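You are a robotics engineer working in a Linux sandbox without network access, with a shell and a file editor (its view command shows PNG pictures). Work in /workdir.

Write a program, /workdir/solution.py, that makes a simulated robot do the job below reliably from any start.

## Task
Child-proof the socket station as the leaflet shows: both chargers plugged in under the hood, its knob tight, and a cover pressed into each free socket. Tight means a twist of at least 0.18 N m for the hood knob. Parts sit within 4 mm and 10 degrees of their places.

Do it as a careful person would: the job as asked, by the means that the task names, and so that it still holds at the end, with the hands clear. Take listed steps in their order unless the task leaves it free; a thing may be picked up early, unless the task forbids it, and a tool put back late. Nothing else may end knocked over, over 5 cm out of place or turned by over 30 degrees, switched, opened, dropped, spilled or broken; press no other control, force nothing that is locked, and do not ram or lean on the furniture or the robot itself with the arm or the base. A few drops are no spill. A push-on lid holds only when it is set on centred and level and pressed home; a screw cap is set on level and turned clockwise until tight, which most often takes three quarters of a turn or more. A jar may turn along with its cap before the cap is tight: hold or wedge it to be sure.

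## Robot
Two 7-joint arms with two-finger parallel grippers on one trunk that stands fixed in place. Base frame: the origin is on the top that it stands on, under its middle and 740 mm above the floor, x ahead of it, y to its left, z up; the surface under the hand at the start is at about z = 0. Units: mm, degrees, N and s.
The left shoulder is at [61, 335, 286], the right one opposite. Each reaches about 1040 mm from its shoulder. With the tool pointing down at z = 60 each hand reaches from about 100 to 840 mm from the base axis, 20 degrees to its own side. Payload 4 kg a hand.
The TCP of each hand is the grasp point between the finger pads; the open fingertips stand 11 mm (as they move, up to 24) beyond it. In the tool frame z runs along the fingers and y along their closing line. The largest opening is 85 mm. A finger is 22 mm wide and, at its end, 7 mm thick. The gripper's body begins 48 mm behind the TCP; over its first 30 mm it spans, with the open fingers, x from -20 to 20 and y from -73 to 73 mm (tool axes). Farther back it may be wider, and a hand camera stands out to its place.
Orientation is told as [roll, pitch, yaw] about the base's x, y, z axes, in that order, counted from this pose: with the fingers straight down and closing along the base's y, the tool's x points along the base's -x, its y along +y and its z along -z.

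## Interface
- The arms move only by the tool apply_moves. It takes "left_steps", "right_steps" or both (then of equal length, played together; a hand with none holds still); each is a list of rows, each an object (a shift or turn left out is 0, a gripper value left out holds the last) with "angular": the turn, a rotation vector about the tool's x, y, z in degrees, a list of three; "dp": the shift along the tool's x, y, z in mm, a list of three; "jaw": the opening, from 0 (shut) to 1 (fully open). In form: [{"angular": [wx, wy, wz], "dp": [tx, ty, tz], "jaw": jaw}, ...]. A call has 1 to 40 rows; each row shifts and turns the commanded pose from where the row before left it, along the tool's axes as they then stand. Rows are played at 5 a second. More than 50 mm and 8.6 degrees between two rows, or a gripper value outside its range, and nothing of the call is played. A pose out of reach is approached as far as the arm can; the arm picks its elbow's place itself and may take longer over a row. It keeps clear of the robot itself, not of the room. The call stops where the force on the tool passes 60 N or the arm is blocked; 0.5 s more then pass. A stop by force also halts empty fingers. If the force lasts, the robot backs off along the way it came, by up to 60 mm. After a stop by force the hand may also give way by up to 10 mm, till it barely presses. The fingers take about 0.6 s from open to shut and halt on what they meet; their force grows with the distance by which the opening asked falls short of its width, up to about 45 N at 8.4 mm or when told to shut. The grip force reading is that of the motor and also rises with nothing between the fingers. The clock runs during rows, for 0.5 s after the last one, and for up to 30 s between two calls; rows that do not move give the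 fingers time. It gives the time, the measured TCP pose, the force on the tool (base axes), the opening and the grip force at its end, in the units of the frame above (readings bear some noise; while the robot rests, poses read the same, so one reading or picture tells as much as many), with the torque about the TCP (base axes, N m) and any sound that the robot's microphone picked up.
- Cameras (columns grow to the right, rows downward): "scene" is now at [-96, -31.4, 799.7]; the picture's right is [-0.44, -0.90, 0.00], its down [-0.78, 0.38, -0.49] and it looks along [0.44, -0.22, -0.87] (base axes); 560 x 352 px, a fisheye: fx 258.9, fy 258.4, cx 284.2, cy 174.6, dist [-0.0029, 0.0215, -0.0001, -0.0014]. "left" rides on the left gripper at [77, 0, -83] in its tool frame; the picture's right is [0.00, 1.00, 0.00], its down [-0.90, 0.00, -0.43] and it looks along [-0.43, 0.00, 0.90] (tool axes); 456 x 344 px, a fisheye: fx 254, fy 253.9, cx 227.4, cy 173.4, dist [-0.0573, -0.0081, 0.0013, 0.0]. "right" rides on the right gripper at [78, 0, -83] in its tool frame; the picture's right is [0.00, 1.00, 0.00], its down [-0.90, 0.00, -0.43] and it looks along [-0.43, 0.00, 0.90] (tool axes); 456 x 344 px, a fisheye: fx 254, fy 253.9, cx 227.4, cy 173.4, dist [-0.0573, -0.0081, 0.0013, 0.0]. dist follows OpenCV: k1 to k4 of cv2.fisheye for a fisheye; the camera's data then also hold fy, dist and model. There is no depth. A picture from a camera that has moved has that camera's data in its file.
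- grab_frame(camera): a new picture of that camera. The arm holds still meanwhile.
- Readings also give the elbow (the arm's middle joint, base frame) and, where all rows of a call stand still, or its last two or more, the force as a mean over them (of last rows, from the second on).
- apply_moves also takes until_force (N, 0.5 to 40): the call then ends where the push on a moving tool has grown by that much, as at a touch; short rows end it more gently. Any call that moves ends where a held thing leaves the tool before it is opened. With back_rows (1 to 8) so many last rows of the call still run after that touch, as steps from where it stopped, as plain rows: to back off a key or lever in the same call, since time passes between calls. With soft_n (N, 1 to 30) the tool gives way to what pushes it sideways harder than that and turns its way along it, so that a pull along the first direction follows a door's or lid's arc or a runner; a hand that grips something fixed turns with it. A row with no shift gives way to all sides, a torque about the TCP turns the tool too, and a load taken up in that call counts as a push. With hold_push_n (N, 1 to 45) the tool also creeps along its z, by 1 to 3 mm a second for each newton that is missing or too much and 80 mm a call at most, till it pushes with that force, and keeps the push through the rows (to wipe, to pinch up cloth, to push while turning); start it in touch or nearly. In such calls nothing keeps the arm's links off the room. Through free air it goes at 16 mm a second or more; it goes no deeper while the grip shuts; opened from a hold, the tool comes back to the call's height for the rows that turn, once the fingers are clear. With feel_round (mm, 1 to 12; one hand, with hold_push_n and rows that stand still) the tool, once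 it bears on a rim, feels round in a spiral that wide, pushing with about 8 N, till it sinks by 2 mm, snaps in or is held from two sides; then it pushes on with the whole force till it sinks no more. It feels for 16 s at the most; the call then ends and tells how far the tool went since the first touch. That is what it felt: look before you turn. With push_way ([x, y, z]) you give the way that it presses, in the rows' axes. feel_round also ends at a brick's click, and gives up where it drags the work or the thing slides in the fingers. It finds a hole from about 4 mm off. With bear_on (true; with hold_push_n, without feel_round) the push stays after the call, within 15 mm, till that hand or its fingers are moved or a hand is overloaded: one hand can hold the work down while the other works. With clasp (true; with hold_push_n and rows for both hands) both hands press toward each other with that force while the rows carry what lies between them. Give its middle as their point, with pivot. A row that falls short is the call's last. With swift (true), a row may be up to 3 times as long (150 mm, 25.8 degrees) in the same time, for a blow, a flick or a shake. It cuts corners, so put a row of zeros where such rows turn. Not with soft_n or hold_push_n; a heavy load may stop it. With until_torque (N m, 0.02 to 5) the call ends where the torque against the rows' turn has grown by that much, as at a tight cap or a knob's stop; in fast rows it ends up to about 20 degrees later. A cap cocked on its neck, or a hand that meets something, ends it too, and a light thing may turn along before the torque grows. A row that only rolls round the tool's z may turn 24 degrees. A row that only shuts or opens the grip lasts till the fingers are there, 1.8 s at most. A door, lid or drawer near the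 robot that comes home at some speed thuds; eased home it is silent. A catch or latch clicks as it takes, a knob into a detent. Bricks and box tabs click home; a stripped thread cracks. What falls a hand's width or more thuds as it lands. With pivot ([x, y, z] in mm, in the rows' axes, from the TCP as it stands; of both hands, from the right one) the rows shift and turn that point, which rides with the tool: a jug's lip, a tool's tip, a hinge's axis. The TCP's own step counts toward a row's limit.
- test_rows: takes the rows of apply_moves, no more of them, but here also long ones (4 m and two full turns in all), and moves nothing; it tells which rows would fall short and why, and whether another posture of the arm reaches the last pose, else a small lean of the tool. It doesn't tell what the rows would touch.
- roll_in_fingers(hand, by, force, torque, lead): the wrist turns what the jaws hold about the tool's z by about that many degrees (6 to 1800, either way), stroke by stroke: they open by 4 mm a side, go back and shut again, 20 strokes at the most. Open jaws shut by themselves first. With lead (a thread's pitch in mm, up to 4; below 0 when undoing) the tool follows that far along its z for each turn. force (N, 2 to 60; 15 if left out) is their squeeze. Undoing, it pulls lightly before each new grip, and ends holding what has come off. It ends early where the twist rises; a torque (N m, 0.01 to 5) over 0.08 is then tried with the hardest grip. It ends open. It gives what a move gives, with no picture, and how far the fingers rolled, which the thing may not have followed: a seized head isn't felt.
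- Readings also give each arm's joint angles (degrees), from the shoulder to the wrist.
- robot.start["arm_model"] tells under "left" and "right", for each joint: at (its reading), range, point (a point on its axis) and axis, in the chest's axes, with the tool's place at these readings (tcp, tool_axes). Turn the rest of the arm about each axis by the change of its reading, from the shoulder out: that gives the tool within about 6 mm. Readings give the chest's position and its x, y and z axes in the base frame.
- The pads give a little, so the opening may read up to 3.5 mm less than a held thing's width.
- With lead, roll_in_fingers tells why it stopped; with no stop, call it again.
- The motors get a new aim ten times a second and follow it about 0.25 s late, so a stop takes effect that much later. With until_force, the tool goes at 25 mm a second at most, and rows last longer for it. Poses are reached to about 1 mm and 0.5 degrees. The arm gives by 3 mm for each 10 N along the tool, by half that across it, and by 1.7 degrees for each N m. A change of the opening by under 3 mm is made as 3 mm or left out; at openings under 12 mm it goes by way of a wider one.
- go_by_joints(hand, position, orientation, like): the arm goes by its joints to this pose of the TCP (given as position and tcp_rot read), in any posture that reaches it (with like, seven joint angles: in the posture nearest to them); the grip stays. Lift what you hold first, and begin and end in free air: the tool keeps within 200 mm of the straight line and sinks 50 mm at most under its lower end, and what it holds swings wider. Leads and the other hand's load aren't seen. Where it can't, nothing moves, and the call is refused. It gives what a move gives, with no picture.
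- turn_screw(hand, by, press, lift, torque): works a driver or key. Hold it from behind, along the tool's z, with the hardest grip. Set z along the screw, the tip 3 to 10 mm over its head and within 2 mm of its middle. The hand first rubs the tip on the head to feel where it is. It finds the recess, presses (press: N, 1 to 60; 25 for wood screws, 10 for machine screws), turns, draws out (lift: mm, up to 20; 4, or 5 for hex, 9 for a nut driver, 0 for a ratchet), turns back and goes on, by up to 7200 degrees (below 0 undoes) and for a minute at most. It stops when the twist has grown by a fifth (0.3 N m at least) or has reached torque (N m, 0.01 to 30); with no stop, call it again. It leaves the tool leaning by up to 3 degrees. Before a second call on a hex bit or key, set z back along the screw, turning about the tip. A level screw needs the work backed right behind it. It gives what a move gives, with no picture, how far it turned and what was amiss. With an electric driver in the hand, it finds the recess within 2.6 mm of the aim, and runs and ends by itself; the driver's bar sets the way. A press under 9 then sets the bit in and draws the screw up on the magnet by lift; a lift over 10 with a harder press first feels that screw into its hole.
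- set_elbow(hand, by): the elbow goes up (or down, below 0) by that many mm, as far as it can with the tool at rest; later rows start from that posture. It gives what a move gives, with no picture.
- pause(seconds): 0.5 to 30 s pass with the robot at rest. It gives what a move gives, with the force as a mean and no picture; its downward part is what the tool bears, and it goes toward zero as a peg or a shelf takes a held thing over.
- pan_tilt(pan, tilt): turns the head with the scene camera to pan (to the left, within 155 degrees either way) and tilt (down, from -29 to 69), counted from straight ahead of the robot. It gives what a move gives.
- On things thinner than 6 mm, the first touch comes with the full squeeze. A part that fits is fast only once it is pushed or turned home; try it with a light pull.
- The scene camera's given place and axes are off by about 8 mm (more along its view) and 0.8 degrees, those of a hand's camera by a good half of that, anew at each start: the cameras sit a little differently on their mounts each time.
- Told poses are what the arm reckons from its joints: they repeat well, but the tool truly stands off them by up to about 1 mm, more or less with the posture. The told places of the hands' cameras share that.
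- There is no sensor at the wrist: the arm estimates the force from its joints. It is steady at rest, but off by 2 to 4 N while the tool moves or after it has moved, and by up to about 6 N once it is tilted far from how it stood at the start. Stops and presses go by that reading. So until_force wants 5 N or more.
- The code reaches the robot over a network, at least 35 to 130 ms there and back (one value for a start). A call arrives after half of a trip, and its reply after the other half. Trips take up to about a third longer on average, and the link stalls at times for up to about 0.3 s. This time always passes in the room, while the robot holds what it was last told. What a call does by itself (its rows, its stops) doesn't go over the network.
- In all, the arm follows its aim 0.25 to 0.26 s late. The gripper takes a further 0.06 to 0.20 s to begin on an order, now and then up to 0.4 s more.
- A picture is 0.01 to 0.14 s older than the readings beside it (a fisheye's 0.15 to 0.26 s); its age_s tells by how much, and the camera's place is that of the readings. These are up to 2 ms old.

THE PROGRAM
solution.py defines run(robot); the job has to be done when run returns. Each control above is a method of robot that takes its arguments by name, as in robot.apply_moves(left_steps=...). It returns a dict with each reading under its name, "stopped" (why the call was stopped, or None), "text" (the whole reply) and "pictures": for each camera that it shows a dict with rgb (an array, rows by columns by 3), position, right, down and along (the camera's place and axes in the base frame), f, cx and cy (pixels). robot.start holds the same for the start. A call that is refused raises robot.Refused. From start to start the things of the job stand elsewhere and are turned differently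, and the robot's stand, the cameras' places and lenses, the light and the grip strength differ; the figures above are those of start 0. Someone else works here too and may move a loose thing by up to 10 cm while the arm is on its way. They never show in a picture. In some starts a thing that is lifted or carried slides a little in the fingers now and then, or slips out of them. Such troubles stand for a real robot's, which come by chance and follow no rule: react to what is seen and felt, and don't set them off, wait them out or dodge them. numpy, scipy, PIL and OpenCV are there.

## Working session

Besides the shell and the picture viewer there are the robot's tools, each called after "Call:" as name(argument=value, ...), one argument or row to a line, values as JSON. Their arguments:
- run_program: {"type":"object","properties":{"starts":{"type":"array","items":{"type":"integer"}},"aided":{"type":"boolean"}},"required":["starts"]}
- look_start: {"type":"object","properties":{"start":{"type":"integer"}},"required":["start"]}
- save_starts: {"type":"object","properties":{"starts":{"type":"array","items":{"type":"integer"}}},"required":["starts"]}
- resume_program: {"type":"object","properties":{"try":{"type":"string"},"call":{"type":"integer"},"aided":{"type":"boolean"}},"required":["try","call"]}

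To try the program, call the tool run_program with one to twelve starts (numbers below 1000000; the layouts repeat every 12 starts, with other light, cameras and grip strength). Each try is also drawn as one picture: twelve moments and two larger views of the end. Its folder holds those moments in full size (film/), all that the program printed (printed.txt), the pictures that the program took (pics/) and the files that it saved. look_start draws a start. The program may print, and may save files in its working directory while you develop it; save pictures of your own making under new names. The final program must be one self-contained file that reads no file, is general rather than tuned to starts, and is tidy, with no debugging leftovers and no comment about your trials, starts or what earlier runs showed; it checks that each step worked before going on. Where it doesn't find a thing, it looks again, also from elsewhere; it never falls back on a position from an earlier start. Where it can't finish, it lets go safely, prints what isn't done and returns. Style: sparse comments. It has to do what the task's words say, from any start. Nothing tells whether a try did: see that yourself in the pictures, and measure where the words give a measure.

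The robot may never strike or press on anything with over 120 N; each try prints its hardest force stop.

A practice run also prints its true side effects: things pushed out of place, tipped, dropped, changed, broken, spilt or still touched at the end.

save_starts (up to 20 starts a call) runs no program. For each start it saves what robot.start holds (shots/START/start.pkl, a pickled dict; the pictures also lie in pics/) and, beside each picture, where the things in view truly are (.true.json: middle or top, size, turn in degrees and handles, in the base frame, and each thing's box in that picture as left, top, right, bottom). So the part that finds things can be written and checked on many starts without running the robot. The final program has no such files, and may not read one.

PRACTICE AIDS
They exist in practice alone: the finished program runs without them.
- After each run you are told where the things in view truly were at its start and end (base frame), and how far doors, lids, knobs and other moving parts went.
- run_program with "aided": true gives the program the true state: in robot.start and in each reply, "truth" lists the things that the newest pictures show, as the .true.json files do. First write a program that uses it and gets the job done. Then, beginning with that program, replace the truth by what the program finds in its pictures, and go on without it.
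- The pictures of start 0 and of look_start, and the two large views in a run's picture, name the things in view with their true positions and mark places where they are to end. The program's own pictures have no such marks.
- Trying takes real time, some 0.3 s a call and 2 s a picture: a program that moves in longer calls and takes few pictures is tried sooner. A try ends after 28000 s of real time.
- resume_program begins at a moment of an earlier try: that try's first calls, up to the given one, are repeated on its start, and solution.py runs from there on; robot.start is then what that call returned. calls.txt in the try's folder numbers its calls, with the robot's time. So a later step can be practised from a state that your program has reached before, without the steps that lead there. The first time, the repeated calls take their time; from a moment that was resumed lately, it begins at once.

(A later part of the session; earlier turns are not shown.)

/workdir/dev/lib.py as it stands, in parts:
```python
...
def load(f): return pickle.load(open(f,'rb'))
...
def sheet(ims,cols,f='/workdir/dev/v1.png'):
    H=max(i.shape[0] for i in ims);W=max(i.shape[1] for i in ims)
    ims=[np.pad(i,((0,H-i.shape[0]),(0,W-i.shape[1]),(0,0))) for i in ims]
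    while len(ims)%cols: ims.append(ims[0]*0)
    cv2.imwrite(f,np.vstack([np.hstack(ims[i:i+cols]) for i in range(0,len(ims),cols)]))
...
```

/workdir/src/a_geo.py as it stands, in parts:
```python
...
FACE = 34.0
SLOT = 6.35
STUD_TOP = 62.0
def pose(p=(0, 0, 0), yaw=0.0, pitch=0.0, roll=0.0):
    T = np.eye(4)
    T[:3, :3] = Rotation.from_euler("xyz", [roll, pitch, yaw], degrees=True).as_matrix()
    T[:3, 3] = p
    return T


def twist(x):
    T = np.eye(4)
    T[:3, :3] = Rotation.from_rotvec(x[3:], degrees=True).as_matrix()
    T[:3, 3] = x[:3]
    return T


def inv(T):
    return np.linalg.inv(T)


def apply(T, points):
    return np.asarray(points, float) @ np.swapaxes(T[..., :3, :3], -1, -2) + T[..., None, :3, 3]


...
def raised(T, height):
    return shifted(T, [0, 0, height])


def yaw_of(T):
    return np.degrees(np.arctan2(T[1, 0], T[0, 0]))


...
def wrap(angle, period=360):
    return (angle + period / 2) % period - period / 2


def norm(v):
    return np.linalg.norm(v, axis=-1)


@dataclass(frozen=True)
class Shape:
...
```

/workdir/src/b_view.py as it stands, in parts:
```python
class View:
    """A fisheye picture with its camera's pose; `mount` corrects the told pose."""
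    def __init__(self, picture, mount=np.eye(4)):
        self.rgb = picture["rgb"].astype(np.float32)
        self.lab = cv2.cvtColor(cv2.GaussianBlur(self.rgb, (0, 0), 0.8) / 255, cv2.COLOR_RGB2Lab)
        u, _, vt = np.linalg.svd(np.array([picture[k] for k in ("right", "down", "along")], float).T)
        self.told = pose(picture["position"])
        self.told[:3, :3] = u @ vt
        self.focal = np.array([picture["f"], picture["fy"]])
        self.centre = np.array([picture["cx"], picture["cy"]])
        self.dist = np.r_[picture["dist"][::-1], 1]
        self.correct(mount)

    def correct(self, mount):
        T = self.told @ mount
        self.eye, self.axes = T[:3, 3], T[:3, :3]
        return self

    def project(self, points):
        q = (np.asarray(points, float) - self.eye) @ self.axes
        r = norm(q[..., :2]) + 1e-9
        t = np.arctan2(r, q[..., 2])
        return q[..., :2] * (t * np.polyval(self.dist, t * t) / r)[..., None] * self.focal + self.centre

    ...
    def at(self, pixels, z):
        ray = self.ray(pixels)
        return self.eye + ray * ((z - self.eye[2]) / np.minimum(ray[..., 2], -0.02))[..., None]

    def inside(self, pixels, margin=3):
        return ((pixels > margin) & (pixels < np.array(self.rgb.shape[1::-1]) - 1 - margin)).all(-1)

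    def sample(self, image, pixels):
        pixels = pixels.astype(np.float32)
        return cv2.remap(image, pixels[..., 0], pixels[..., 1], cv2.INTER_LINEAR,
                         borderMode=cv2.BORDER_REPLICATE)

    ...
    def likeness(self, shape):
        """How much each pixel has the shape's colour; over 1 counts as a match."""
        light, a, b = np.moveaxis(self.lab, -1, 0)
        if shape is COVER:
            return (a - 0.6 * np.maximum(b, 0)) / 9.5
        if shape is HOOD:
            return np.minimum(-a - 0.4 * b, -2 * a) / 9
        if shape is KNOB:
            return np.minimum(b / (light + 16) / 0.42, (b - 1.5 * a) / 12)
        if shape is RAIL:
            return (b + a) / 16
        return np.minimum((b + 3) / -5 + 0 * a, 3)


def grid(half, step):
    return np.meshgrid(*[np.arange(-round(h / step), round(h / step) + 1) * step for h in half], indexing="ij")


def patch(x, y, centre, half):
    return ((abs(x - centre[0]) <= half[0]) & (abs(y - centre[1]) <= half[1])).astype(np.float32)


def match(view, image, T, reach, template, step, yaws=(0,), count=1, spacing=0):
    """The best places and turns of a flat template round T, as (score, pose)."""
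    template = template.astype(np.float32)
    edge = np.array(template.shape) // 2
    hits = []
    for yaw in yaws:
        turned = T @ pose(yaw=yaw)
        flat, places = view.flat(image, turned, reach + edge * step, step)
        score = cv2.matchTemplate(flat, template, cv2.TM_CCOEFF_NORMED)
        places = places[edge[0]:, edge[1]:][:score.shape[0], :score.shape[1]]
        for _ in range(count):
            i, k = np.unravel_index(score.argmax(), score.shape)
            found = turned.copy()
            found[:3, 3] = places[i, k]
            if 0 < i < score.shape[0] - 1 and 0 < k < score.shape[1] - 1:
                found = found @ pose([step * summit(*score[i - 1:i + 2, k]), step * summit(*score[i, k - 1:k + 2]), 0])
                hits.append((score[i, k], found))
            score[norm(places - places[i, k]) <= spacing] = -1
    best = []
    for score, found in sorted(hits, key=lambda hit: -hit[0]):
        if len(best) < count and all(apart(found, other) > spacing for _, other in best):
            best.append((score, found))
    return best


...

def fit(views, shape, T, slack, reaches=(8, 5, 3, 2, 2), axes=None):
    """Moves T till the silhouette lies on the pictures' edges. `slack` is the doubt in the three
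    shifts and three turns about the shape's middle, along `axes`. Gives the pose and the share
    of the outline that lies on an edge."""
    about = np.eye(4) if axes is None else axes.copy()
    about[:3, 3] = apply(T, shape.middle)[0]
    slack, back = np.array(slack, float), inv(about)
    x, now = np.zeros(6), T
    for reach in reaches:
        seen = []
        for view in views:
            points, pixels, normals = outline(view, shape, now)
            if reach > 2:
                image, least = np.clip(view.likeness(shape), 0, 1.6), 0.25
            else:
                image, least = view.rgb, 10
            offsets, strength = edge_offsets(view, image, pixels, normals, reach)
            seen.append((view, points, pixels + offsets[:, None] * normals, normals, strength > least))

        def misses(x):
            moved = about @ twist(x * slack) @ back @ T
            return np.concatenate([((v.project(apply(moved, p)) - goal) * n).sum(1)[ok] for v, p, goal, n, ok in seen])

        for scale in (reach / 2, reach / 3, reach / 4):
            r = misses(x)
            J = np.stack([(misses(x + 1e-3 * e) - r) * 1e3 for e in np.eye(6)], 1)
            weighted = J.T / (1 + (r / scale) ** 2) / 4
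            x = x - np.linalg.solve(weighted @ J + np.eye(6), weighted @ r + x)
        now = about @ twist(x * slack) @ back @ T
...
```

View /workdir/dev/v1.png

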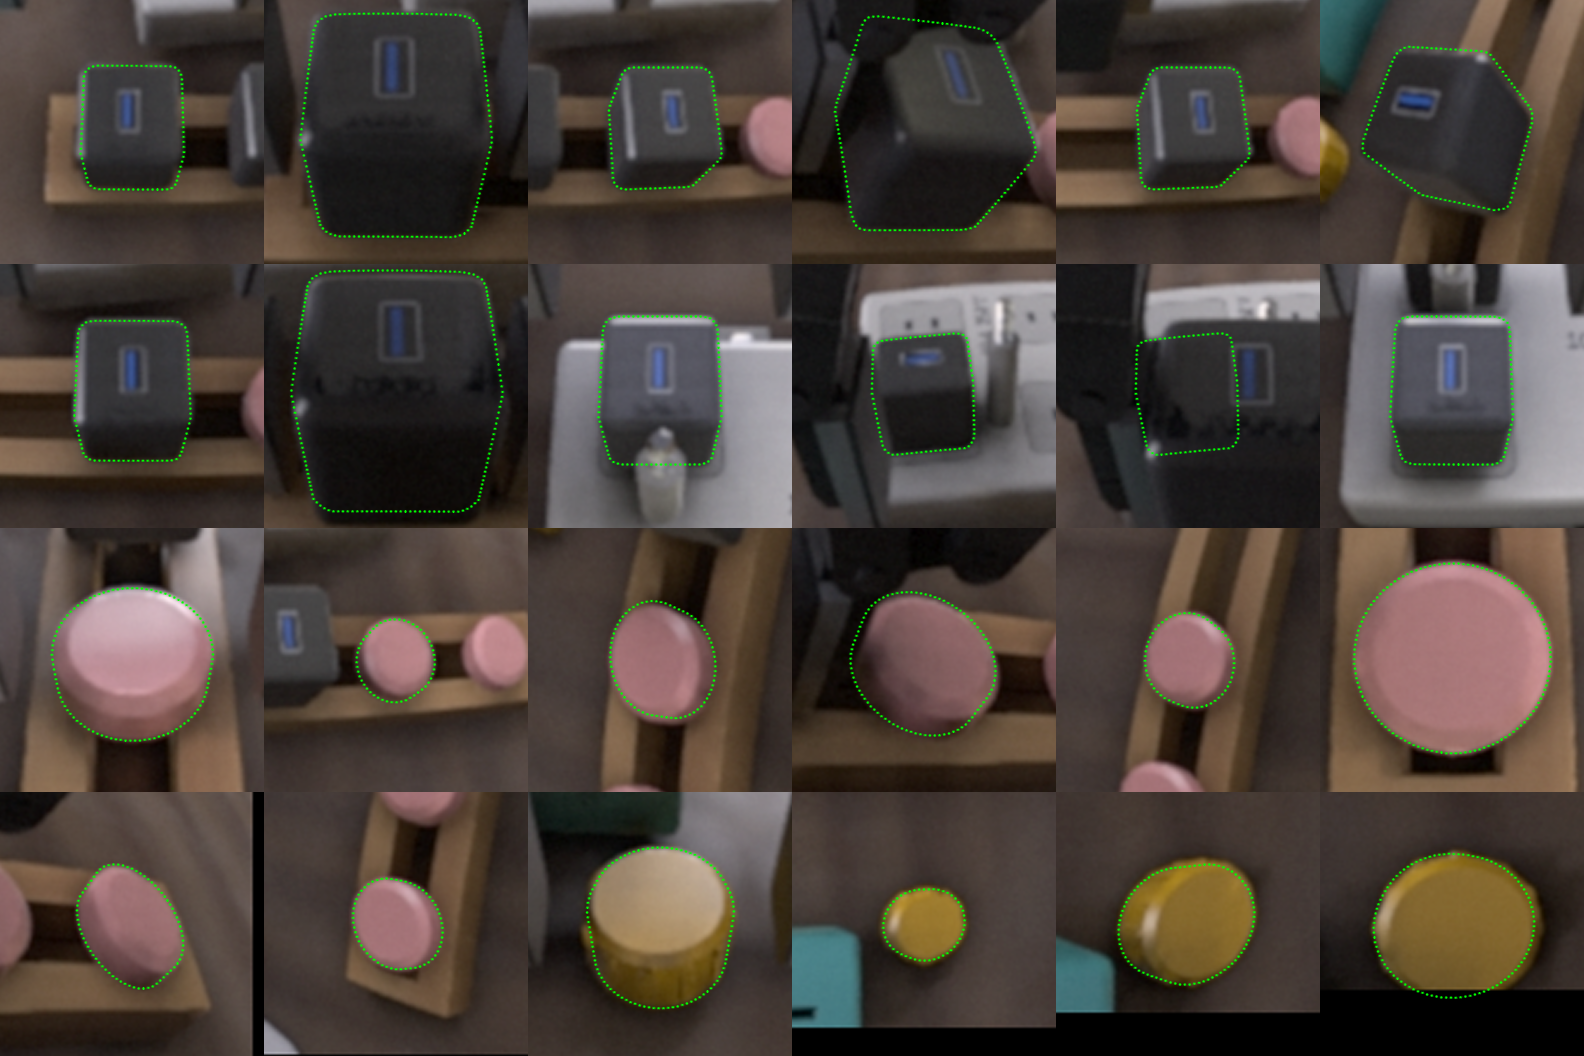

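```bash
cd /workdir; python3 - <<'E'
s=open('src/a_geo.py').read()
i=s.index('@dataclass(frozen=True)')
s=s[:i]+'''@dataclass(frozen=True, eq=False)
class Shape:
    """A rounded box with its origin in the middle of its foot. Blades are spaced along its x.
    `profile` lists (height, inset) where its edges are bevelled."""
    name: str
    size: tuple
    corner: float = 0.0
    profile: tuple = ()
    blades: float = 0.0

    @property
    def round(self):
        return self.corner == self.size[0] / 2

    @property
    def middle(self):
        return np.array([0, 0, self.size[2] / 2])

    def ring(self, z, inset=0.0):
        radius = max(self.corner - inset, 0)
        a = np.radians(np.linspace(0, 90, 10 if self.round else 4))
        quarter = np.array(self.size[:2]) / 2 - inset - radius + radius * np.c_[np.cos(a), np.sin(a)]
        xy = np.vstack([quarter * s for s in ((1, 1), (-1, 1), (-1, -1), (1, -1))])
        return np.c_[xy, np.full(len(xy), z)]

    def corners(self):
        return np.vstack([self.ring(*level) for level in self.profile or ((0,), (self.size[2],))])

    def blade_tips(self):
        return np.array([[x, y, -self.blades] for x in (-7.1, 7.1) for y in (-3.1, 3.1)])

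    def distance(self, local):
        q = np.abs(local - self.middle) - np.array(self.size) / 2
        flat = q[..., :2] + self.corner
        side = norm(np.maximum(flat, 0)) + np.minimum(flat.max(-1), 0) - self.corner
        q = np.stack([side, q[..., 2]], -1)
        return norm(np.maximum(q, 0)) + np.minimum(q.max(-1), 0)


COVER = Shape("cover", (33, 33, 12), 16.5, ((0, 0), (9.5, 0), (12, 3)), 15)
CHARGER = Shape("charger", (36, 34, 38), 4, ((0, 4), (1.2, 1.2), (4, 0), (34, 0), (36.8, 1.2), (38, 4)), 15)
HOOD = Shape("hood", (112, 54, 50), 3, ((0, 0), (47, 0), (49.1, 0.9), (50, 3)))
KNOB = Shape("knob", (30, 30, 18), 15, ((0, 0), (17, 0), (18, 1)))
RAIL = Shape("rail", (44, 230, 22))
BLOCK = Shape("block", (120, 136, FACE), 6)
POST = Shape("post", (11, 11, STUD_TOP), 5.5)
LEAFLET = Shape("leaflet", (10, 430, 300))
COLUMN = Shape("column", (130, 130, 900), 65)
TABLE = Shape("table", (4000, 4000, 100))


@dataclass(eq=False)
class Thing:
    shape: Shape
    T: np.ndarray

    @property
    def centre(self):
        return apply(self.T, self.shape.middle)[0]

    def distance(self, points):
        return self.shape.distance((points - self.T[:3, 3]) @ self.T[:3, :3])


class Trouble(Exception):
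    """A step did not work; it can be tried again after a new look."""
'''
open('src/a_geo.py','w').write(s)
s=open('src/b_view.py').read()
s=s.replace('''        return cv2.remap(image, pixels[..., 0], pixels[..., 1], cv2.INTER_LINEAR,
                         borderMode=cv2.BORDER_REPLICATE)''','''        return cv2.remap(image, pixels[..., 0], pixels[..., 1], cv2.INTER_LINEAR)''')
s=s.replace('''            return (b + a) / 16
        return np.minimum((b + 3) / -5 + 0 * a, 3)
''','''            return (a + b) / (light + 16) / 0.35
        return (cv2.GaussianBlur(b, (0, 0), 5) - b) / 6
''')
s=s.replace('''        self.lab =''','''        self.grey = self.rgb.mean(2)
        self.lab =''')
s=s.replace('''            if reach > 2:
''','''            if reach > 2 and shape is not CHARGER:
''')
s=s.replace('''            seen.append((view, points, pixels + offsets[:, None] * normals, normals, strength > least))
''','''            seen.append((view, points, pixels + offsets[:, None] * normals, normals, strength > least))
            if shape is CHARGER:
                seen += port_marks(view, now, reach + 2)
''')
s=s.replace('''def fit(views''','''def find_port(view, T, reach, yaws=(0,)):
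    """The blue port on the top of a charger at about T, as the charger's pose."""
    x, y = grid((8, 5), 0.5)
    template = cv2.GaussianBlur(patch(x, y, (0, 0), (5.5, 1.3)), (0, 0), 1.5)
    top = pose([0, 0, CHARGER.size[2]])
    hits = match(view, -view.lab[..., 2], T @ top, reach, template, 0.5, yaws)
    return hits[0][1] @ inv(top) if hits and hits[0][0] > 0.7 else None


def port_marks(view, T, reach):
    found, top = find_port(view, T, reach), [0, 0, CHARGER.size[2]]
    if found is None:
        return []
    normals = np.tile(np.eye(2), (20, 1))
    return [(view, np.tile(top, (40, 1)), view.project(apply(found, top)), normals, np.ones(40, bool))]


def fit(views''')
open('src/b_view.py','w').write(s)
E
cat > src/c_find.py <<'E'


def find_blocks(view):
    """The two white socket blocks, the left one first, as poses of their faces."""
    x, y = grid((76, 84), 4)
    template = cv2.GaussianBlur(patch(x, y, (0, 0), (60, 68)), (0, 0), 1)
    hits = match(view, view.rgb.min(2), pose([300, 0, FACE]), np.array([260, 420]), template, 4,
                 range(-40, 41, 10), count=2, spacing=120)
    if len(hits) < 2 or hits[1][0] < 0.6:
        return None
    return sorted((T for _, T in hits), key=lambda T: -T[1, 3])


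def find_leaflet(view, blocks):
    """The leaflet, from the foot of its sheet behind the blocks."""
    x, y = grid((32, 232), 4)
    template = patch(x, y, (32, 0), (32, 210))
    red, green, _ = np.moveaxis(cv2.GaussianBlur(view.rgb, (0, 0), 1) + 8, -1, 0)
    paper = np.log(green) + 4 * np.clip(np.log(green / red), -0.2, 0.05)
    behind = np.mean([T[:3, 3] for T in blocks], 0) + [230, 0, -FACE]
    hits = match(view, paper, pose(behind), np.array([140, 260]), template, 4, range(-30, 31, 3))
    return Thing(LEAFLET, hits[0][1] @ pose(pitch=27)) if hits and hits[0][0] > 0.5 else None


def find_rails(view, near, reach, yaws, step, count=1):
    x, y = grid((34, 127), step)
    template = patch(x, y, (0, 0), (22, 115)) - patch(x, y, (0, 0), (8, 105)) * (step < 3)
    image = np.clip(view.likeness(RAIL), 0, 1.5)
    hits = match(view, image, raised(near, RAIL.size[2]), reach, template, step, yaws, count, 120)
    return [(score, raised(T, -RAIL.size[2])) for score, T in hits]


def find_blobs(view, shape, z):
    """Rough poses of all patches with the shape's colour and size, for a foot at height z."""
    mask = (view.likeness(shape) > 1).astype(np.uint8)
    height = z + shape.size[2] * (1 if shape is CHARGER else 0.6)
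    full = 45 if shape is CHARGER else shape.size[0] * shape.size[1]
    found = []
    for contour in cv2.findContours(mask, cv2.RETR_EXTERNAL, cv2.CHAIN_APPROX_NONE)[0]:
        places = view.at(contour[:, 0], height)[:, :2].astype(np.float32)
        if len(places) > 7 and 0.25 * full < cv2.contourArea(cv2.convexHull(places)) < 3 * full:
            centre, sides, angle = cv2.minAreaRect(places)
            found.append(pose([*centre, z], angle + 90 * (sides[0] < sides[1])))
    return found


def socket_spots(pitch):
    return [(x, y * pitch) for x in (30, -30) for y in (1, -1)]


def find_face(view, near):
    """A block's face by its pattern of plates, as (score, pose, half the pitch of its columns)."""
    x, y = grid((54, 60), 1)
    hits = []
    for pitch in (30, 34):
        template = np.zeros(x.shape, np.float32)
        for sx, sy in socket_spots(pitch):
            template -= patch(x, y, (sx, sy), (20, 20))
            template -= 4 * sum(patch(x, y, (sx + d, sy), (1.2, 3.75)) for d in (SLOT, -SLOT))
        found = match(view, view.grey, near, 30, cv2.GaussianBlur(template, (0, 0), 1.2), 1, range(-12, 13, 2))
        hits += [(*hit, pitch) for hit in found]
    return max(hits, key=lambda hit: hit[0], default=(0, near, 0))


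def find_slots(view, face, pitch, reach=2.5):
    """The open slots of a block, as (point on its face, pixel)."""
    x, y = grid((4, 6.4), 0.4)
    template = -cv2.GaussianBlur(patch(x, y, (0, 0), (1.1, 3.75)), (0, 0), 1.8)
    seen = []
    for (sx, sy), d in itertools.product(socket_spots(pitch), (SLOT, -SLOT)):
        point = [sx + d, sy, 0]
        for score, T in match(view, view.grey, face @ pose(point), reach, template, 0.4):
            if score > 0.8 and view.inside(view.project(T[:3, 3]), 12):
                seen.append((point, view.project(T[:3, 3])))
    return seen


def solve_mount(sightings, face):
    """The camera's mounting error and the block's pose, from slots seen from several sides."""
    def unpack(x):
        return twist(x[:6]), face @ pose([x[6], x[7], 0], x[8])

    def misses(x):
        mount, block = unpack(x)
        return np.concatenate([view.correct(mount).project(apply(block, point))[0] - pixel
                               for view, point, pixel in sightings] + [x[:3] / 30, x[3:6] / 3])

    result = least_squares(misses, np.zeros(9), loss="soft_l1", f_scale=0.3)
    return (*unpack(result.x), np.median(abs(result.fun)))


def refine_face(view, face, pitch):
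    """The block's pose as this picture shows it, and how many slots told so."""
    seen = find_slots(view, face, pitch)
    if len(seen) < 2:
        return face, 0
    points, pixels = map(np.array, zip(*seen))

    def misses(x):
        moved = face @ pose([x[0], x[1], 0], x[2])
        return np.r_[(view.project(apply(moved, points)) - pixels).ravel(), x[:2] / 4, x[2] * 2]

    x = least_squares(misses, np.zeros(3), loss="soft_l1", f_scale=0.4).x
    return face @ pose([x[0], x[1], 0], x[2]), len(seen)
E
cat > dev/t3.py <<'E'
exec(open('/workdir/dev/lib.py').read())
import time
for s in range(32):
    st=load(f'shots/{s}/start.pkl'); v=View(st['pictures']['scene']); T=json.load(open(f'shots/{s}/pics/000_scene.true.json'))['things']
    t0=time.time(); B=find_blocks(v); L=find_leaflet(v,B)
    R=find_rails(v,pose([280,0,0]),np.array([260,520]),range(0,180,6),4,4)
    def err(k,P,yaw=None):
        t=min((t for t in T if k in t['name']),key=lambda t:norm(np.array(t['centre'][:2])-P[:2,3]))
        return f"{norm(np.array(t['centre'][:2])-P[:2,3]):.0f}"+(f"/{wrap(yaw_of(P)-t['yaw']+yaw,180):.0f}" if yaw is not None else '')
    def ok(P): return 0<P[0,3]<560 and abs(P[1,3])<540 and L.distance(np.linspace(v.eye,P[:3,3],200)).min()>10
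    print(s,[np.r_[b[:2,3],yaw_of(b)].round().tolist() for b in B],'L',L and (int(L.T[0,3]),err('leaflet',L.T@pose([110,0,60]),90)),'R',[(round(float(a),2),err('rail',P,0)) for a,P in R],
      *[(sh.name[:2],[err(sh.name,P,90 if sh is HOOD else None) for P in find_blobs(v,sh,22 if sh is COVER else 0) if ok(P)]) for sh in(COVER,HOOD,KNOB)],round(time.time()-t0,1))
E
python3 dev/t3.py | tr -d "'"
```

```text
0 [[278.0, 93.0, 0.0], [279.0, -201.0, 0.0]] L (470, 39/-2) R [(1.0, 396/-14), (1.0, 510/57), (0.97, 444/-2), (0.97, 504/-2)] (co, [10, 8, 14, 15, 16, 14]) (ho, [11/-0]) (kn, [7]) 0.4
1 [[262.0, 84.0, 0.0], [265.0, -216.0, 0.0]] L (461, 25/1) R [(1.0, 369/-24), (1.0, 444/-2), (1.0, 387/6), (1.0, 509/24)] (co, [10, 9, 13, 10, 10, 8]) (ho, [7/0]) (kn, [12]) 0.3
2 [[272.0, 87.0, 0.0], [276.0, -207.0, 0.0]] L (474, 34/1) R [(1.0, 453/-9), (0.97, 572/21), (0.69, 594/48), (0.59, 282/-72)] (co, [3, 2, 7, 8, 7, 8]) (ho, [6/0]) (kn, [5]) 0.3
3 [[283.0, 89.0, 0.0], [282.0, -213.0, 0.0]] L (478, 47/1) R [(1.0, 412/-16), (0.97, 554/14), (0.97, 522/59), (0.66, 321/-88)] (co, [10, 12, 12, 14, 14, 14]) (ho, [18/-1]) (kn, [14]) 0.4
4 [[286.0, 75.0, 0.0], [290.0, -224.0, 0.0]] L (492, 53/1) R [(1.0, 511/14), (1.0, 573/13), (1.0, 490/13), (0.63, 279/79)] (co, [20, 25, 20, 27, 25, 25]) (ho, [23/1]) (kn, [19]) 0.4
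5 [[271.0, 88.0, 0.0], [271.0, -208.0, 0.0]] L (441, 32/0) R [(1.0, 387/-7), (1.0, 327/5), (1.0, 351/40), (1.0, 265/52)] (co, [1, 3, 0, 2, 1, 1]) (ho, [2/-1]) (kn, [3]) 0.3
6 [[279.0, 94.0, 0.0], [279.0, -202.0, 0.0]] L (470, 40/0) R [(1.0, 485/-6), (1.0, 414/12), (1.0, 355/42), (0.97, 402/0)] (co, [10, 8, 9, 10, 9, 10]) (ho, [15/1]) (kn, [11]) 0.3
7 [[260.0, 92.0, 0.0], [258.0, -209.0, 0.0]] L (476, 22/1) R [(1.0, 475/2), (1.0, 476/14), (1.0, 495/20), (0.97, 392/26)] (co, [16, 15, 14, 13, 14, 14]) (ho, [9/1]) (kn, [14]) 0.3
8 [[268.0, 101.0, 0.0], [265.0, -195.0, 0.0]] L (468, 29/-1) R [(1.0, 391/14), (1.0, 466/23), (0.97, 532/32), (0.97, 345/44)] (co, [14, 15, 15, 14, 12, 17]) (ho, [14/1]) (kn, [16]) 0.3
9 [[275.0, 87.0, 0.0], [272.0, -209.0, 0.0]] L (467, 33/1) R [(1.0, 436/-24), (1.0, 544/-18), (0.69, 539/74), (0.6, 316/-70)] (co, [5, 4, 3, 4]) (ho, [9/-2]) (kn, [5]) 0.3
10 [[270.0, 75.0, 0.0], [268.0, -227.0, 0.0]] L (482, 39/1) R [(1.0, 416/1), (0.69, 553/31), (0.55, 282/89), (0.55, 395/7)] (co, [10, 21, 10, 20, 22, 22]) (ho, [12/-2]) (kn, [7]) 0.3
11 [[269.0, 89.0, 0.0], [268.0, -204.0, 0.0]] L (458, 28/0) R [(1.0, 519/-23), (1.0, 541/3), (0.97, 483/57), (0.97, 307/79)] (co, [3, 3, 7, 7, 8, 10]) (ho, [4/3]) (kn, [2]) 0.4
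12 [[273.0, 87.0, 0.0], [269.0, -205.0, 0.0]] L (461, 30/-2) R [(1.0, 502/16), (1.0, 470/81), (0.97, 573/-44), (0.97, 482/-2)] (co, [4, 7, 3, 6, 6, 9]) (ho, [9/-0]) (kn, [4]) 0.4
13 [[284.0, 96.0, 0.0], [283.0, -205.0, 0.0]] L (485, 50/1) R [(1.0, 540/6), (0.77, 287/-78), (0.54, 268/-86), (0.49, 400/24)] (co, [15, 11, 16, 13, 15, 13]) (ho, [23/1]) (kn, [19]) 0.3
14 [[270.0, 98.0, 0.0], [273.0, -203.0, 0.0]] L (475, 40/1) R [(1.0, 528/6), (1.0, 447/3), (1.0, 525/15), (1.0, 577/27)] (co, [10, 12, 4, 7, 8, 8]) (ho, [13/-1]) (kn, [12]) 0.3
15 [[270.0, 98.0, 0.0], [269.0, -201.0, 0.0]] L (462, 29/1) R [(0.97, 500/-10), (0.57, 360/8), (0.53, 280/-85), (0.49, 312/-85)] (co, [10, 9, 10, 11, 10, 11]) (ho, [10/-1]) (kn, [12]) 0.3
16 [[286.0, 94.0, 0.0], [286.0, -202.0, 0.0]] L (491, 49/1) R [(0.97, 535/-35), (0.61, 347/7), (0.54, 273/-89), (0.53, 84/7)] (co, [14, 15, 16, 15, 16, 14]) (ho, [20/1]) (kn, [14]) 0.3
17 [[285.0, 82.0, 0.0], [284.0, -219.0, 0.0]] L (456, 48/0) R [(1.0, 350/-1), (0.97, 491/-25), (0.47, 278/77), (0.46, 168/-19)] (co, [14, 16, 16, 15, 16, 17]) (ho, [22/-1]) (kn, [19]) 0.3
18 [[287.0, 104.0, 0.0], [285.0, -193.0, 0.0]] L (482, 53/0) R [(0.97, 527/-30), (0.6, 299/-90), (0.57, 387/12), (0.5, 294/12)] (co, [22, 23, 18, 19, 20, 19]) (ho, [26/1]) (kn, [24]) 0.3
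19 [[264.0, 92.0, 0.0], [261.0, -197.0, 0.0]] L (475, 17/-2) R [(1.0, 511/-4), (1.0, 388/2), (0.57, 260/86), (0.54, 44/8)] (co, [18, 16, 6, 18, 6, 17]) (ho, [7/-0]) (kn, [7]) 0.3
20 [[273.0, 76.0, 0.0], [276.0, -220.0, 0.0]] L (474, 35/-1) R [(1.0, 504/5), (1.0, 498/44), (0.97, 418/68), (0.53, 263/-82)] (co, [16, 10, 17, 11, 12, 9]) (ho, [19/0]) (kn, [18]) 0.3
21 [[278.0, 83.0, 0.0], [280.0, -220.0, 0.0]] L (477, 45/1) R [(1.0, 570/0), (0.97, 547/62), (0.6, 91/-6), (0.56, 318/18)] (co, [15, 16, 16, 7, 16, 8]) (ho, [12/-0]) (kn, [6]) 0.3
22 [[264.0, 95.0, 0.0], [261.0, -201.0, 0.0]] L (474, 24/-2) R [(0.59, 387/1), (0.56, 287/85), (0.53, 148/79), (0.49, 300/35)] (co, [11, 15, 11, 14, 15, 17]) (ho, [8/1]) (kn, [10]) 0.3
23 [[281.0, 107.0, 0.0], [280.0, -193.0, 0.0]] L (475, 45/0) R [(0.97, 591/19), (0.57, 223/-89), (0.5, 315/-89), (0.49, 93/1)] (co, [17, 23, 17, 23, 17, 19]) (ho, [28/-1]) (kn, [25]) 0.3
24 [[275.0, 73.0, 0.0], [269.0, -224.0, 0.0]] L (466, 45/-2) R [(0.97, 549/57), (0.64, 95/4), (0.61, 371/-2), (0.49, 181/82)] (co, [16, 13, 18, 18, 15, 20]) (ho, [20/-1]) (kn, [13]) 0.3
25 [[253.0, 72.0, 0.0], [255.0, -224.0, 0.0]] L (449, 19/1) R [(0.66, 257/-78), (0.58, 267/-86), (0.5, 154/-78), (0.48, 256/-6)] (co, [23, 22, 21, 22, 22, 23]) (ho, [23/-0]) (kn, [24]) 0.3
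26 [[275.0, 90.0, 0.0], [274.0, -207.0, 0.0]] L (474, 35/-2) R [(1.0, 579/-9), (1.0, 479/15), (1.0, 571/24), (0.51, 215/-87)] (co, [6, 6, 7, 5, 6, 4]) (ho, [7/-0]) (kn, [5]) 0.3
27 [[292.0, 88.0, 0.0], [290.0, -214.0, 0.0]] L (489, 58/1) R [(1.0, 524/-22), (0.65, 254/-85), (0.63, 320/-88), (0.51, 410/8)] (co, [18, 18, 18, 20, 22, 21]) (ho, [26/0]) (kn, [19]) 0.3
28 [[290.0, 88.0, 0.0], [291.0, -211.0, 0.0]] L (495, 54/1) R [(1.0, 443/1), (1.0, 525/14), (1.0, 591/13), (1.0, 556/13)] (co, [22, 20, 18, 21, 17, 20]) (ho, [21/-1]) (kn, [17]) 0.3
29 [[270.0, 90.0, 0.0], [271.0, -209.0, 0.0]] L (443, 35/0) R [(1.0, 421/-7), (1.0, 453/5), (1.0, 467/64), (0.97, 577/-25)] (co, [2, 2, 1, 3, 3, 4]) (ho, [4/0]) (kn, [2]) 0.3
30 [[262.0, 88.0, 0.0], [268.0, -211.0, 0.0]] L (455, 25/0) R [(1.0, 568/-18), (0.97, 440/-42), (0.97, 503/24), (0.62, 305/66)] (co, [10, 12, 6, 3, 2, 2]) (ho, [11/1]) (kn, [11]) 0.3
31 [[270.0, 87.0, 0.0], [266.0, -214.0, 0.0]] L (489, 35/-2) R [(1.0, 489/2), (1.0, 492/2), (1.0, 542/2), (0.55, 290/80)] (co, [2, 1, 4, 7, 8, 11]) (ho, [3/0]) (kn, [2]) 0.4
```

```bash
cd /workdir; python3 - <<'E'
s=open('src/b_view.py').read()
s=s.replace('''def match(view, image, T, reach, template, step, yaws=(0,), count=1, spacing=0):
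    """The best places and turns of a flat template round T, as (score, pose)."""
    template = template.astype(np.float32)
''','''def correlate(flat, template, faint):
    """Normalised correlation, in which contrast fainter than `faint` counts for little."""
    template = (template - template.mean()).astype(np.float32)
    even = np.full_like(template, 1 / template.size)
    flat = flat - flat.mean()
    spread = cv2.matchTemplate(flat * flat, even, cv2.TM_CCORR) - cv2.matchTemplate(flat, even, cv2.TM_CCORR) ** 2
    scale = template.std() * template.size * np.sqrt(np.maximum(spread, 0) + faint ** 2)
    return cv2.matchTemplate(flat, template, cv2.TM_CCORR) / scale


def match(view, image, T, reach, template, step, faint, yaws=(0,), count=1, spacing=0):
    """The best places and turns of a flat template round T, as (score, pose)."""
''')
s=s.replace('cv2.matchTemplate(flat, template, cv2.TM_CCOEFF_NORMED)','correlate(flat, template, faint)')
s=s.replace('reach, template, 0.5, yaws)','reach, template, 0.5, 0.7, yaws)')
s=s.replace('return (a + b) / (light + 16) / 0.35','return (a + b - np.median((a + b)[light > 15])) / 8')
open('src/b_view.py','w').write(s)
s=open('src/c_find.py').read()
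s=s.replace('''template, 4,
''','''template, 4, 10,
''').replace('template, 4, range(-30','template, 4, 0.05, range(-30').replace('template, step, yaws, count','template, step, 0.4, yaws, count').replace('1.2), 1, range','1.2), 1, 3, range').replace('template, 0.4):','template, 0.4, 4):')
s=s.replace('np.clip(view.likeness(RAIL), 0, 1.5)','np.clip(view.likeness(RAIL), 0, 2)')
open('src/c_find.py','w').write(s)
E
sed -i 's/print(s,\[np.r_.*'"'"'R'"'"',/print(s,L is not None,/' dev/t3.py; python3 dev/t3.py | tr -d "'" | cut -c1-150
cat > dev/t4.py <<'E'
exec(open('/workdir/dev/lib.py').read())
ims=[]
for s in (1,4,9,6,13,16,22,25):
    v=View(load(f'shots/{s}/start.pkl')['pictures']['scene'])
    a=v.flat(v.rgb,pose([280,0,22]),(260,560),3)[0][::-1,::-1,::-1]; b=v.flat(v.likeness(RAIL),pose([280,0,22]),(260,560),3)[0][::-1,::-1]; c=v.flat(v.likeness(COVER),pose([280,0,22]),(260,560),3)[0][::-1,::-1]
    ims+=[a.astype(np.uint8),np.dstack([(c>1)*255,np.clip(b*127,0,255),np.clip(b*127,0,255)]).astype(np.uint8)]
sheet(ims,4)
E
python3 dev/t4.py
```

```text
0 True [(0.46, 90/4), (0.29, 316/4), (0.29, 261/82), (0.29, 376/-45)] (co, [10, 8, 14, 15, 16, 14]) (ho, [11/-0]) (kn, [7]) 0.4
1 True [(0.45, 230/-84), (0.44, 296/76), (0.36, 31/-12), (0.35, 291/76)] (co, [10, 9, 13, 10, 10, 8]) (ho, [7/0]) (kn, [12]) 0.4
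2 True [(0.42, 17/-9), (0.3, 161/-87), (0.28, 268/-81), (0.26, 385/-6)] (co, [3, 2, 7, 8, 7, 8]) (ho, [6/0]) (kn, [5]) 0.4
3 True [(0.41, 4/-4), (0.26, 188/62), (0.26, 161/-73), (0.25, 233/86)] (co, [10, 12, 12, 14, 14, 14]) (ho, [18/-1]) (kn, [14]) 0.4
4 True [(0.48, 87/7), (0.29, 243/1), (0.28, 295/79), (0.27, 323/-82)] (co, [20, 25, 20, 27, 25, 25]) (ho, [23/1]) (kn, [19]) 0.4
5 True [(0.4, 65/-1), (0.36, 284/-74), (0.33, 304/77), (0.3, 132/-86)] (co, [1, 3, 0, 2, 1, 1]) (ho, [2/-1]) (kn, [3]) 0.4
6 True [(0.43, 295/48), (0.39, 13/-12), (0.38, 341/54), (0.36, 115/84)] (co, [10, 8, 9, 10, 9, 10]) (ho, [15/1]) (kn, [11]) 0.4
7 True [(0.47, 21/-10), (0.4, 4/14), (0.38, 152/74), (0.32, 123/74)] (co, [16, 15, 14, 13, 14, 14]) (ho, [9/1]) (kn, [14]) 0.4
8 True [(0.42, 12/-7), (0.39, 266/-82), (0.39, 277/89), (0.37, 150/-88)] (co, [14, 15, 15, 14, 12, 17]) (ho, [14/1]) (kn, [16]) 0.4
9 True [(0.4, 93/-12), (0.37, 119/86), (0.36, 144/-78), (0.34, 35/68)] (co, [5, 4, 3, 4]) (ho, [9/-2]) (kn, [5]) 0.4
10 True [(0.44, 22/-5), (0.36, 166/79), (0.3, 310/85), (0.27, 360/83)] (co, [10, 21, 10, 20, 22, 22]) (ho, [12/-2]) (kn, [7]) 0.4
11 True [(0.42, 17/-5), (0.32, 143/-51), (0.27, 102/-75), (0.27, 293/-81)] (co, [3, 3, 7, 7, 8, 10]) (ho, [4/3]) (kn, [2]) 0.4
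12 True [(0.46, 93/-2), (0.37, 265/82), (0.36, 156/82), (0.31, 260/22)] (co, [4, 7, 3, 6, 6, 9]) (ho, [9/-0]) (kn, [4]) 0.4
13 True [(0.43, 288/-78), (0.42, 6/-6), (0.33, 283/-86), (0.29, 163/70)] (co, [15, 11, 16, 13, 15, 13]) (ho, [23/1]) (kn, [19]) 0.4
14 True [(0.4, 12/-9), (0.3, 137/-51), (0.28, 385/-75), (0.27, 164/-84)] (co, [10, 12, 4, 7, 8, 8]) (ho, [13/-1]) (kn, [12]) 0.4
15 True [(0.41, 13/-4), (0.32, 279/-67), (0.32, 311/8), (0.29, 151/77)] (co, [10, 9, 10, 11, 10, 11]) (ho, [10/-1]) (kn, [12]) 0.4
16 True [(0.45, 9/-11), (0.41, 272/-89), (0.37, 336/-82), (0.34, 144/-89)] (co, [14, 15, 16, 15, 16, 14]) (ho, [20/1]) (kn, [14]) 0.4
17 True [(0.42, 45/-1), (0.26, 144/-86), (0.24, 314/-80), (0.24, 199/53)] (co, [14, 16, 16, 15, 16, 17]) (ho, [22/-1]) (kn, [19]) 0.4
18 True [(0.42, 10/-6), (0.34, 267/84), (0.32, 93/-90), (0.3, 348/60)] (co, [22, 23, 18, 19, 20, 19]) (ho, [26/1]) (kn, [24]) 0.4
19 True [(0.46, 17/-4), (0.44, 35/8), (0.33, 270/80), (0.3, 110/26)] (co, [18, 16, 6, 18, 6, 17]) (ho, [7/-0]) (kn, [7]) 0.4
20 True [(0.38, 28/-7), (0.31, 180/-88), (0.29, 226/83), (0.26, 136/-82)] (co, [16, 10, 17, 11, 12, 9]) (ho, [19/0]) (kn, [18]) 0.4
21 True [(0.53, 91/-6), (0.31, 32/-6), (0.27, 271/18), (0.25, 89/-22)] (co, [15, 16, 16, 7, 16, 8]) (ho, [12/-0]) (kn, [6]) 0.4
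22 True [(0.45, 15/-5), (0.38, 286/85), (0.37, 148/79), (0.27, 137/85)] (co, [11, 15, 11, 14, 15, 17]) (ho, [8/1]) (kn, [10]) 0.5
23 True [(0.43, 14/-5), (0.33, 716/-65), (0.31, 225/-89), (0.29, 125/-5)] (co, [17, 23, 17, 23, 17, 19]) (ho, [28/-1]) (kn, [25]) 0.4
24 True [(0.51, 96/4), (0.3, 150/-87), (0.3, 232/76), (0.3, 289/-63)] (co, [16, 13, 18, 18, 15, 20]) (ho, [20/-1]) (kn, [13]) 0.4
25 True [(0.38, 35/-6), (0.29, 103/88), (0.28, 203/-14), (0.28, 157/-72)] (co, [23, 22, 21, 22, 22, 23]) (ho, [23/-0]) (kn, [24]) 0.4
26 True [(0.46, 8/-3), (0.29, 127/-45), (0.23, 340/-84), (0.2, 75/-54)] (co, [6, 6, 7, 5, 6, 4]) (ho, [7/-0]) (kn, [5]) 0.4
27 True [(0.38, 12/-10), (0.32, 164/89), (0.31, 317/-79), (0.3, 298/-88)] (co, [18, 18, 18, 20, 22, 21]) (ho, [26/0]) (kn, [19]) 0.4
28 True [(0.5, 80/7), (0.27, 247/-5), (0.24, 45/1), (0.24, 328/-82)] (co, [22, 20, 18, 21, 17, 20]) (ho, [21/-1]) (kn, [17]) 0.4
29 True [(0.4, 14/-7), (0.31, 112/-43), (0.26, 130/-86), (0.25, 300/-25)] (co, [2, 2, 1, 3, 3, 4]) (ho, [4/0]) (kn, [2]) 0.4
30 True [(0.43, 22/-6), (0.38, 15/18), (0.26, 459/-12), (0.24, 141/-6)] (co, [10, 12, 6, 3, 2, 2]) (ho, [11/1]) (kn, [11]) 0.4
31 True [(0.37, 17/14), (0.37, 22/-10), (0.33, 289/80), (0.32, 157/50)] (co, [2, 1, 4, 7, 8, 11]) (ho, [3/0]) (kn, [2]) 0.4
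```

View /workdir/dev/v1.png

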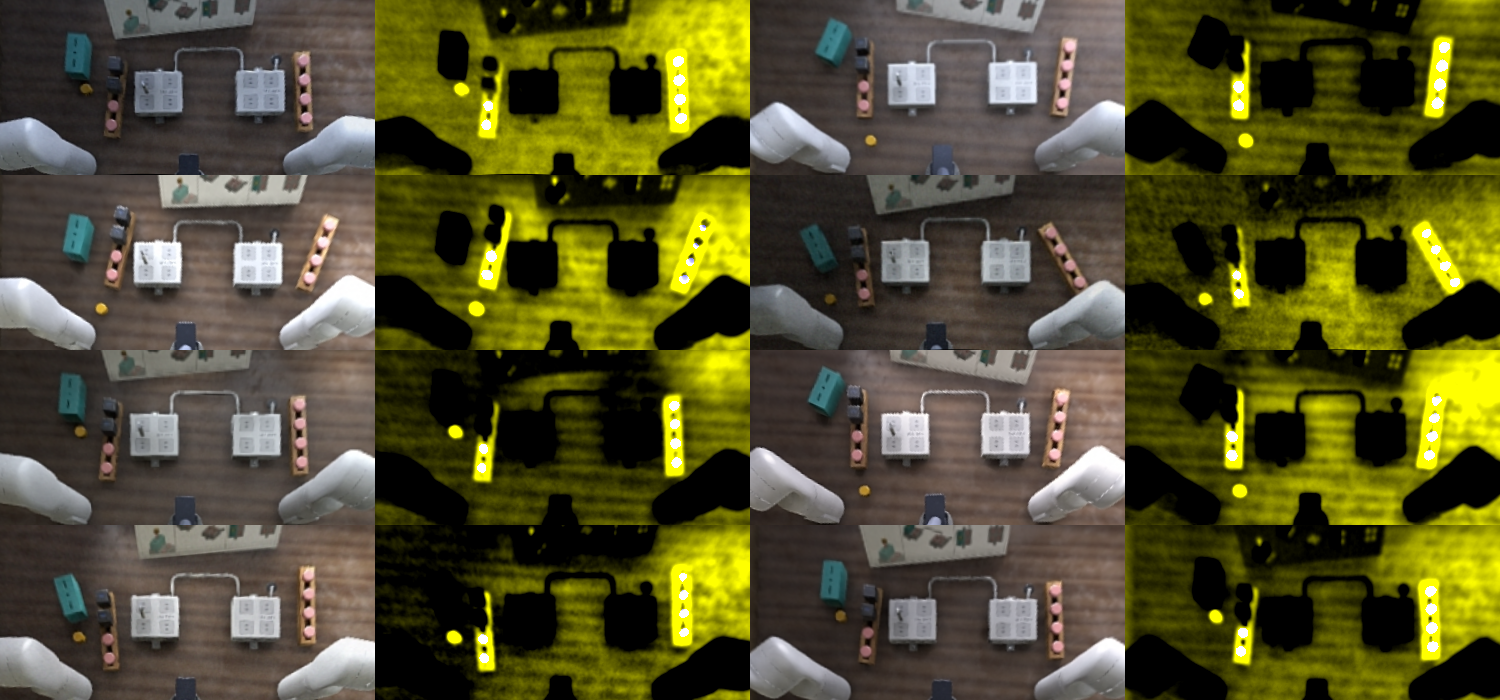

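```bash
cd /workdir; python3 - <<'E'
s=open('src/b_view.py').read()
s=s.replace('return (a + b - np.median((a + b)[light > 15])) / 8','''warmth = np.clip(4 * (a + b), 0, 255).astype(np.uint8)
            return (warmth - cv2.medianBlur(warmth, 61 if self.eye[2] > 600 else 161).astype(np.float32)) / 32''')
open('src/b_view.py','w').write(s)
E
sed -i 's/np.array(\[260,520\]),range(0,180,6)/520,range(0,180,6)/' dev/t3.py;  python3 dev/t3.py | tr -d "'" | cut -c1-75
```

```text
0 True [(0.75, 15/3), (0.53, 90/4), (0.38, 435/34), (0.33, 361/-63)] (co, [
1 True [(0.5, 12/4), (0.42, 26/-6), (0.24, 112/4), (0.23, 107/-18)] (co, [1
2 True [(0.7, 9/0), (0.5, 12/-3), (0.36, 422/45), (0.31, 121/0)] (co, [3, 2
3 True [(0.72, 5/-1), (0.49, 3/-4), (0.4, 417/38), (0.31, 338/-85)] (co, [1
4 True [(0.7, 19/2), (0.55, 22/-5), (0.36, 392/37), (0.33, 331/-88)] (co, [
5 True [(0.67, 4/-2), (0.44, 12/-1), (0.33, 130/-1), (0.3, 509/23)] (co, [1
6 True [(0.61, 16/0), (0.43, 6/-6), (0.27, 119/0), (0.26, 210/84)] (co, [10
7 True [(0.56, 6/2), (0.49, 20/-10), (0.37, 152/74), (0.31, 510/20)] (co, [
8 True [(0.73, 17/2), (0.45, 11/-7), (0.33, 255/-46), (0.31, 280/-88)] (co,
9 True [(0.46, 13/-6), (0.4, 428/48), (0.36, 16/2), (0.31, 177/-40)] (co, [
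10 True [(0.5, 20/-1), (0.49, 21/-5), (0.31, 365/49), (0.31, 166/79)] (co, 
11 True [(0.7, 12/3), (0.48, 16/-5), (0.33, 401/37), (0.3, 255/-9)] (co, [3
12 True [(0.66, 11/-3), (0.51, 92/-2), (0.34, 157/82), (0.33, 430/34)] (co,
13 True [(0.61, 10/4), (0.47, 5/-6), (0.4, 288/-78), (0.32, 378/54)] (co, [
14 True [(0.65, 9/0), (0.45, 11/-3), (0.29, 137/-45), (0.28, 406/51)] (co, 
15 True [(0.67, 18/-1), (0.5, 11/-4), (0.41, 449/44), (0.35, 304/-85)] (co,
16 True [(0.51, 7/-5), (0.5, 16/2), (0.4, 447/43), (0.34, 272/-89)] (co, [1
17 True [(0.62, 17/-2), (0.42, 13/-1), (0.32, 312/-32), (0.29, 119/-1)] (co
18 True [(0.57, 30/0), (0.44, 11/-6), (0.32, 431/36), (0.32, 264/84)] (co, 
19 True [(0.52, 37/2), (0.51, 15/-4), (0.32, 226/80), (0.3, 489/20)] (co, [
20 True [(0.68, 7/2), (0.47, 22/-1), (0.35, 390/35), (0.28, 128/-1)] (co, [
21 True [(0.71, 9/2), (0.53, 90/-6), (0.37, 360/-70), (0.33, 322/18)] (co, 
22 True [(0.48, 14/-5), (0.47, 22/-1), (0.36, 148/79), (0.34, 284/85)] (co,
23 True [(0.66, 564/-11), (0.46, 14/-5), (0.34, 759/-53), (0.3, 134/-71)] (
24 True [(0.73, 14/-3), (0.52, 95/4), (0.29, 121/-3), (0.28, 212/-87)] (co,
25 True [(0.55, 22/-2), (0.44, 34/-6), (0.34, 413/48), (0.31, 413/-84)] (co
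26 True [(0.71, 11/0), (0.48, 7/-3), (0.29, 337/-84), (0.27, 129/0)] (co, [
27 True [(0.61, 12/-1), (0.47, 11/-4), (0.31, 394/-88), (0.31, 345/50)] (co
28 True [(0.68, 18/2), (0.52, 11/-5), (0.34, 324/-88), (0.29, 339/49)] (co,
29 True [(0.71, 8/-2), (0.47, 11/-1), (0.28, 130/-1), (0.27, 352/-86)] (co,
30 True [(0.61, 13/0), (0.48, 20/-6), (0.37, 392/42), (0.25, 143/0)] (co, [
31 True [(0.5, 8/-4), (0.48, 12/-4), (0.34, 439/20), (0.29, 353/80)] (co, [
```

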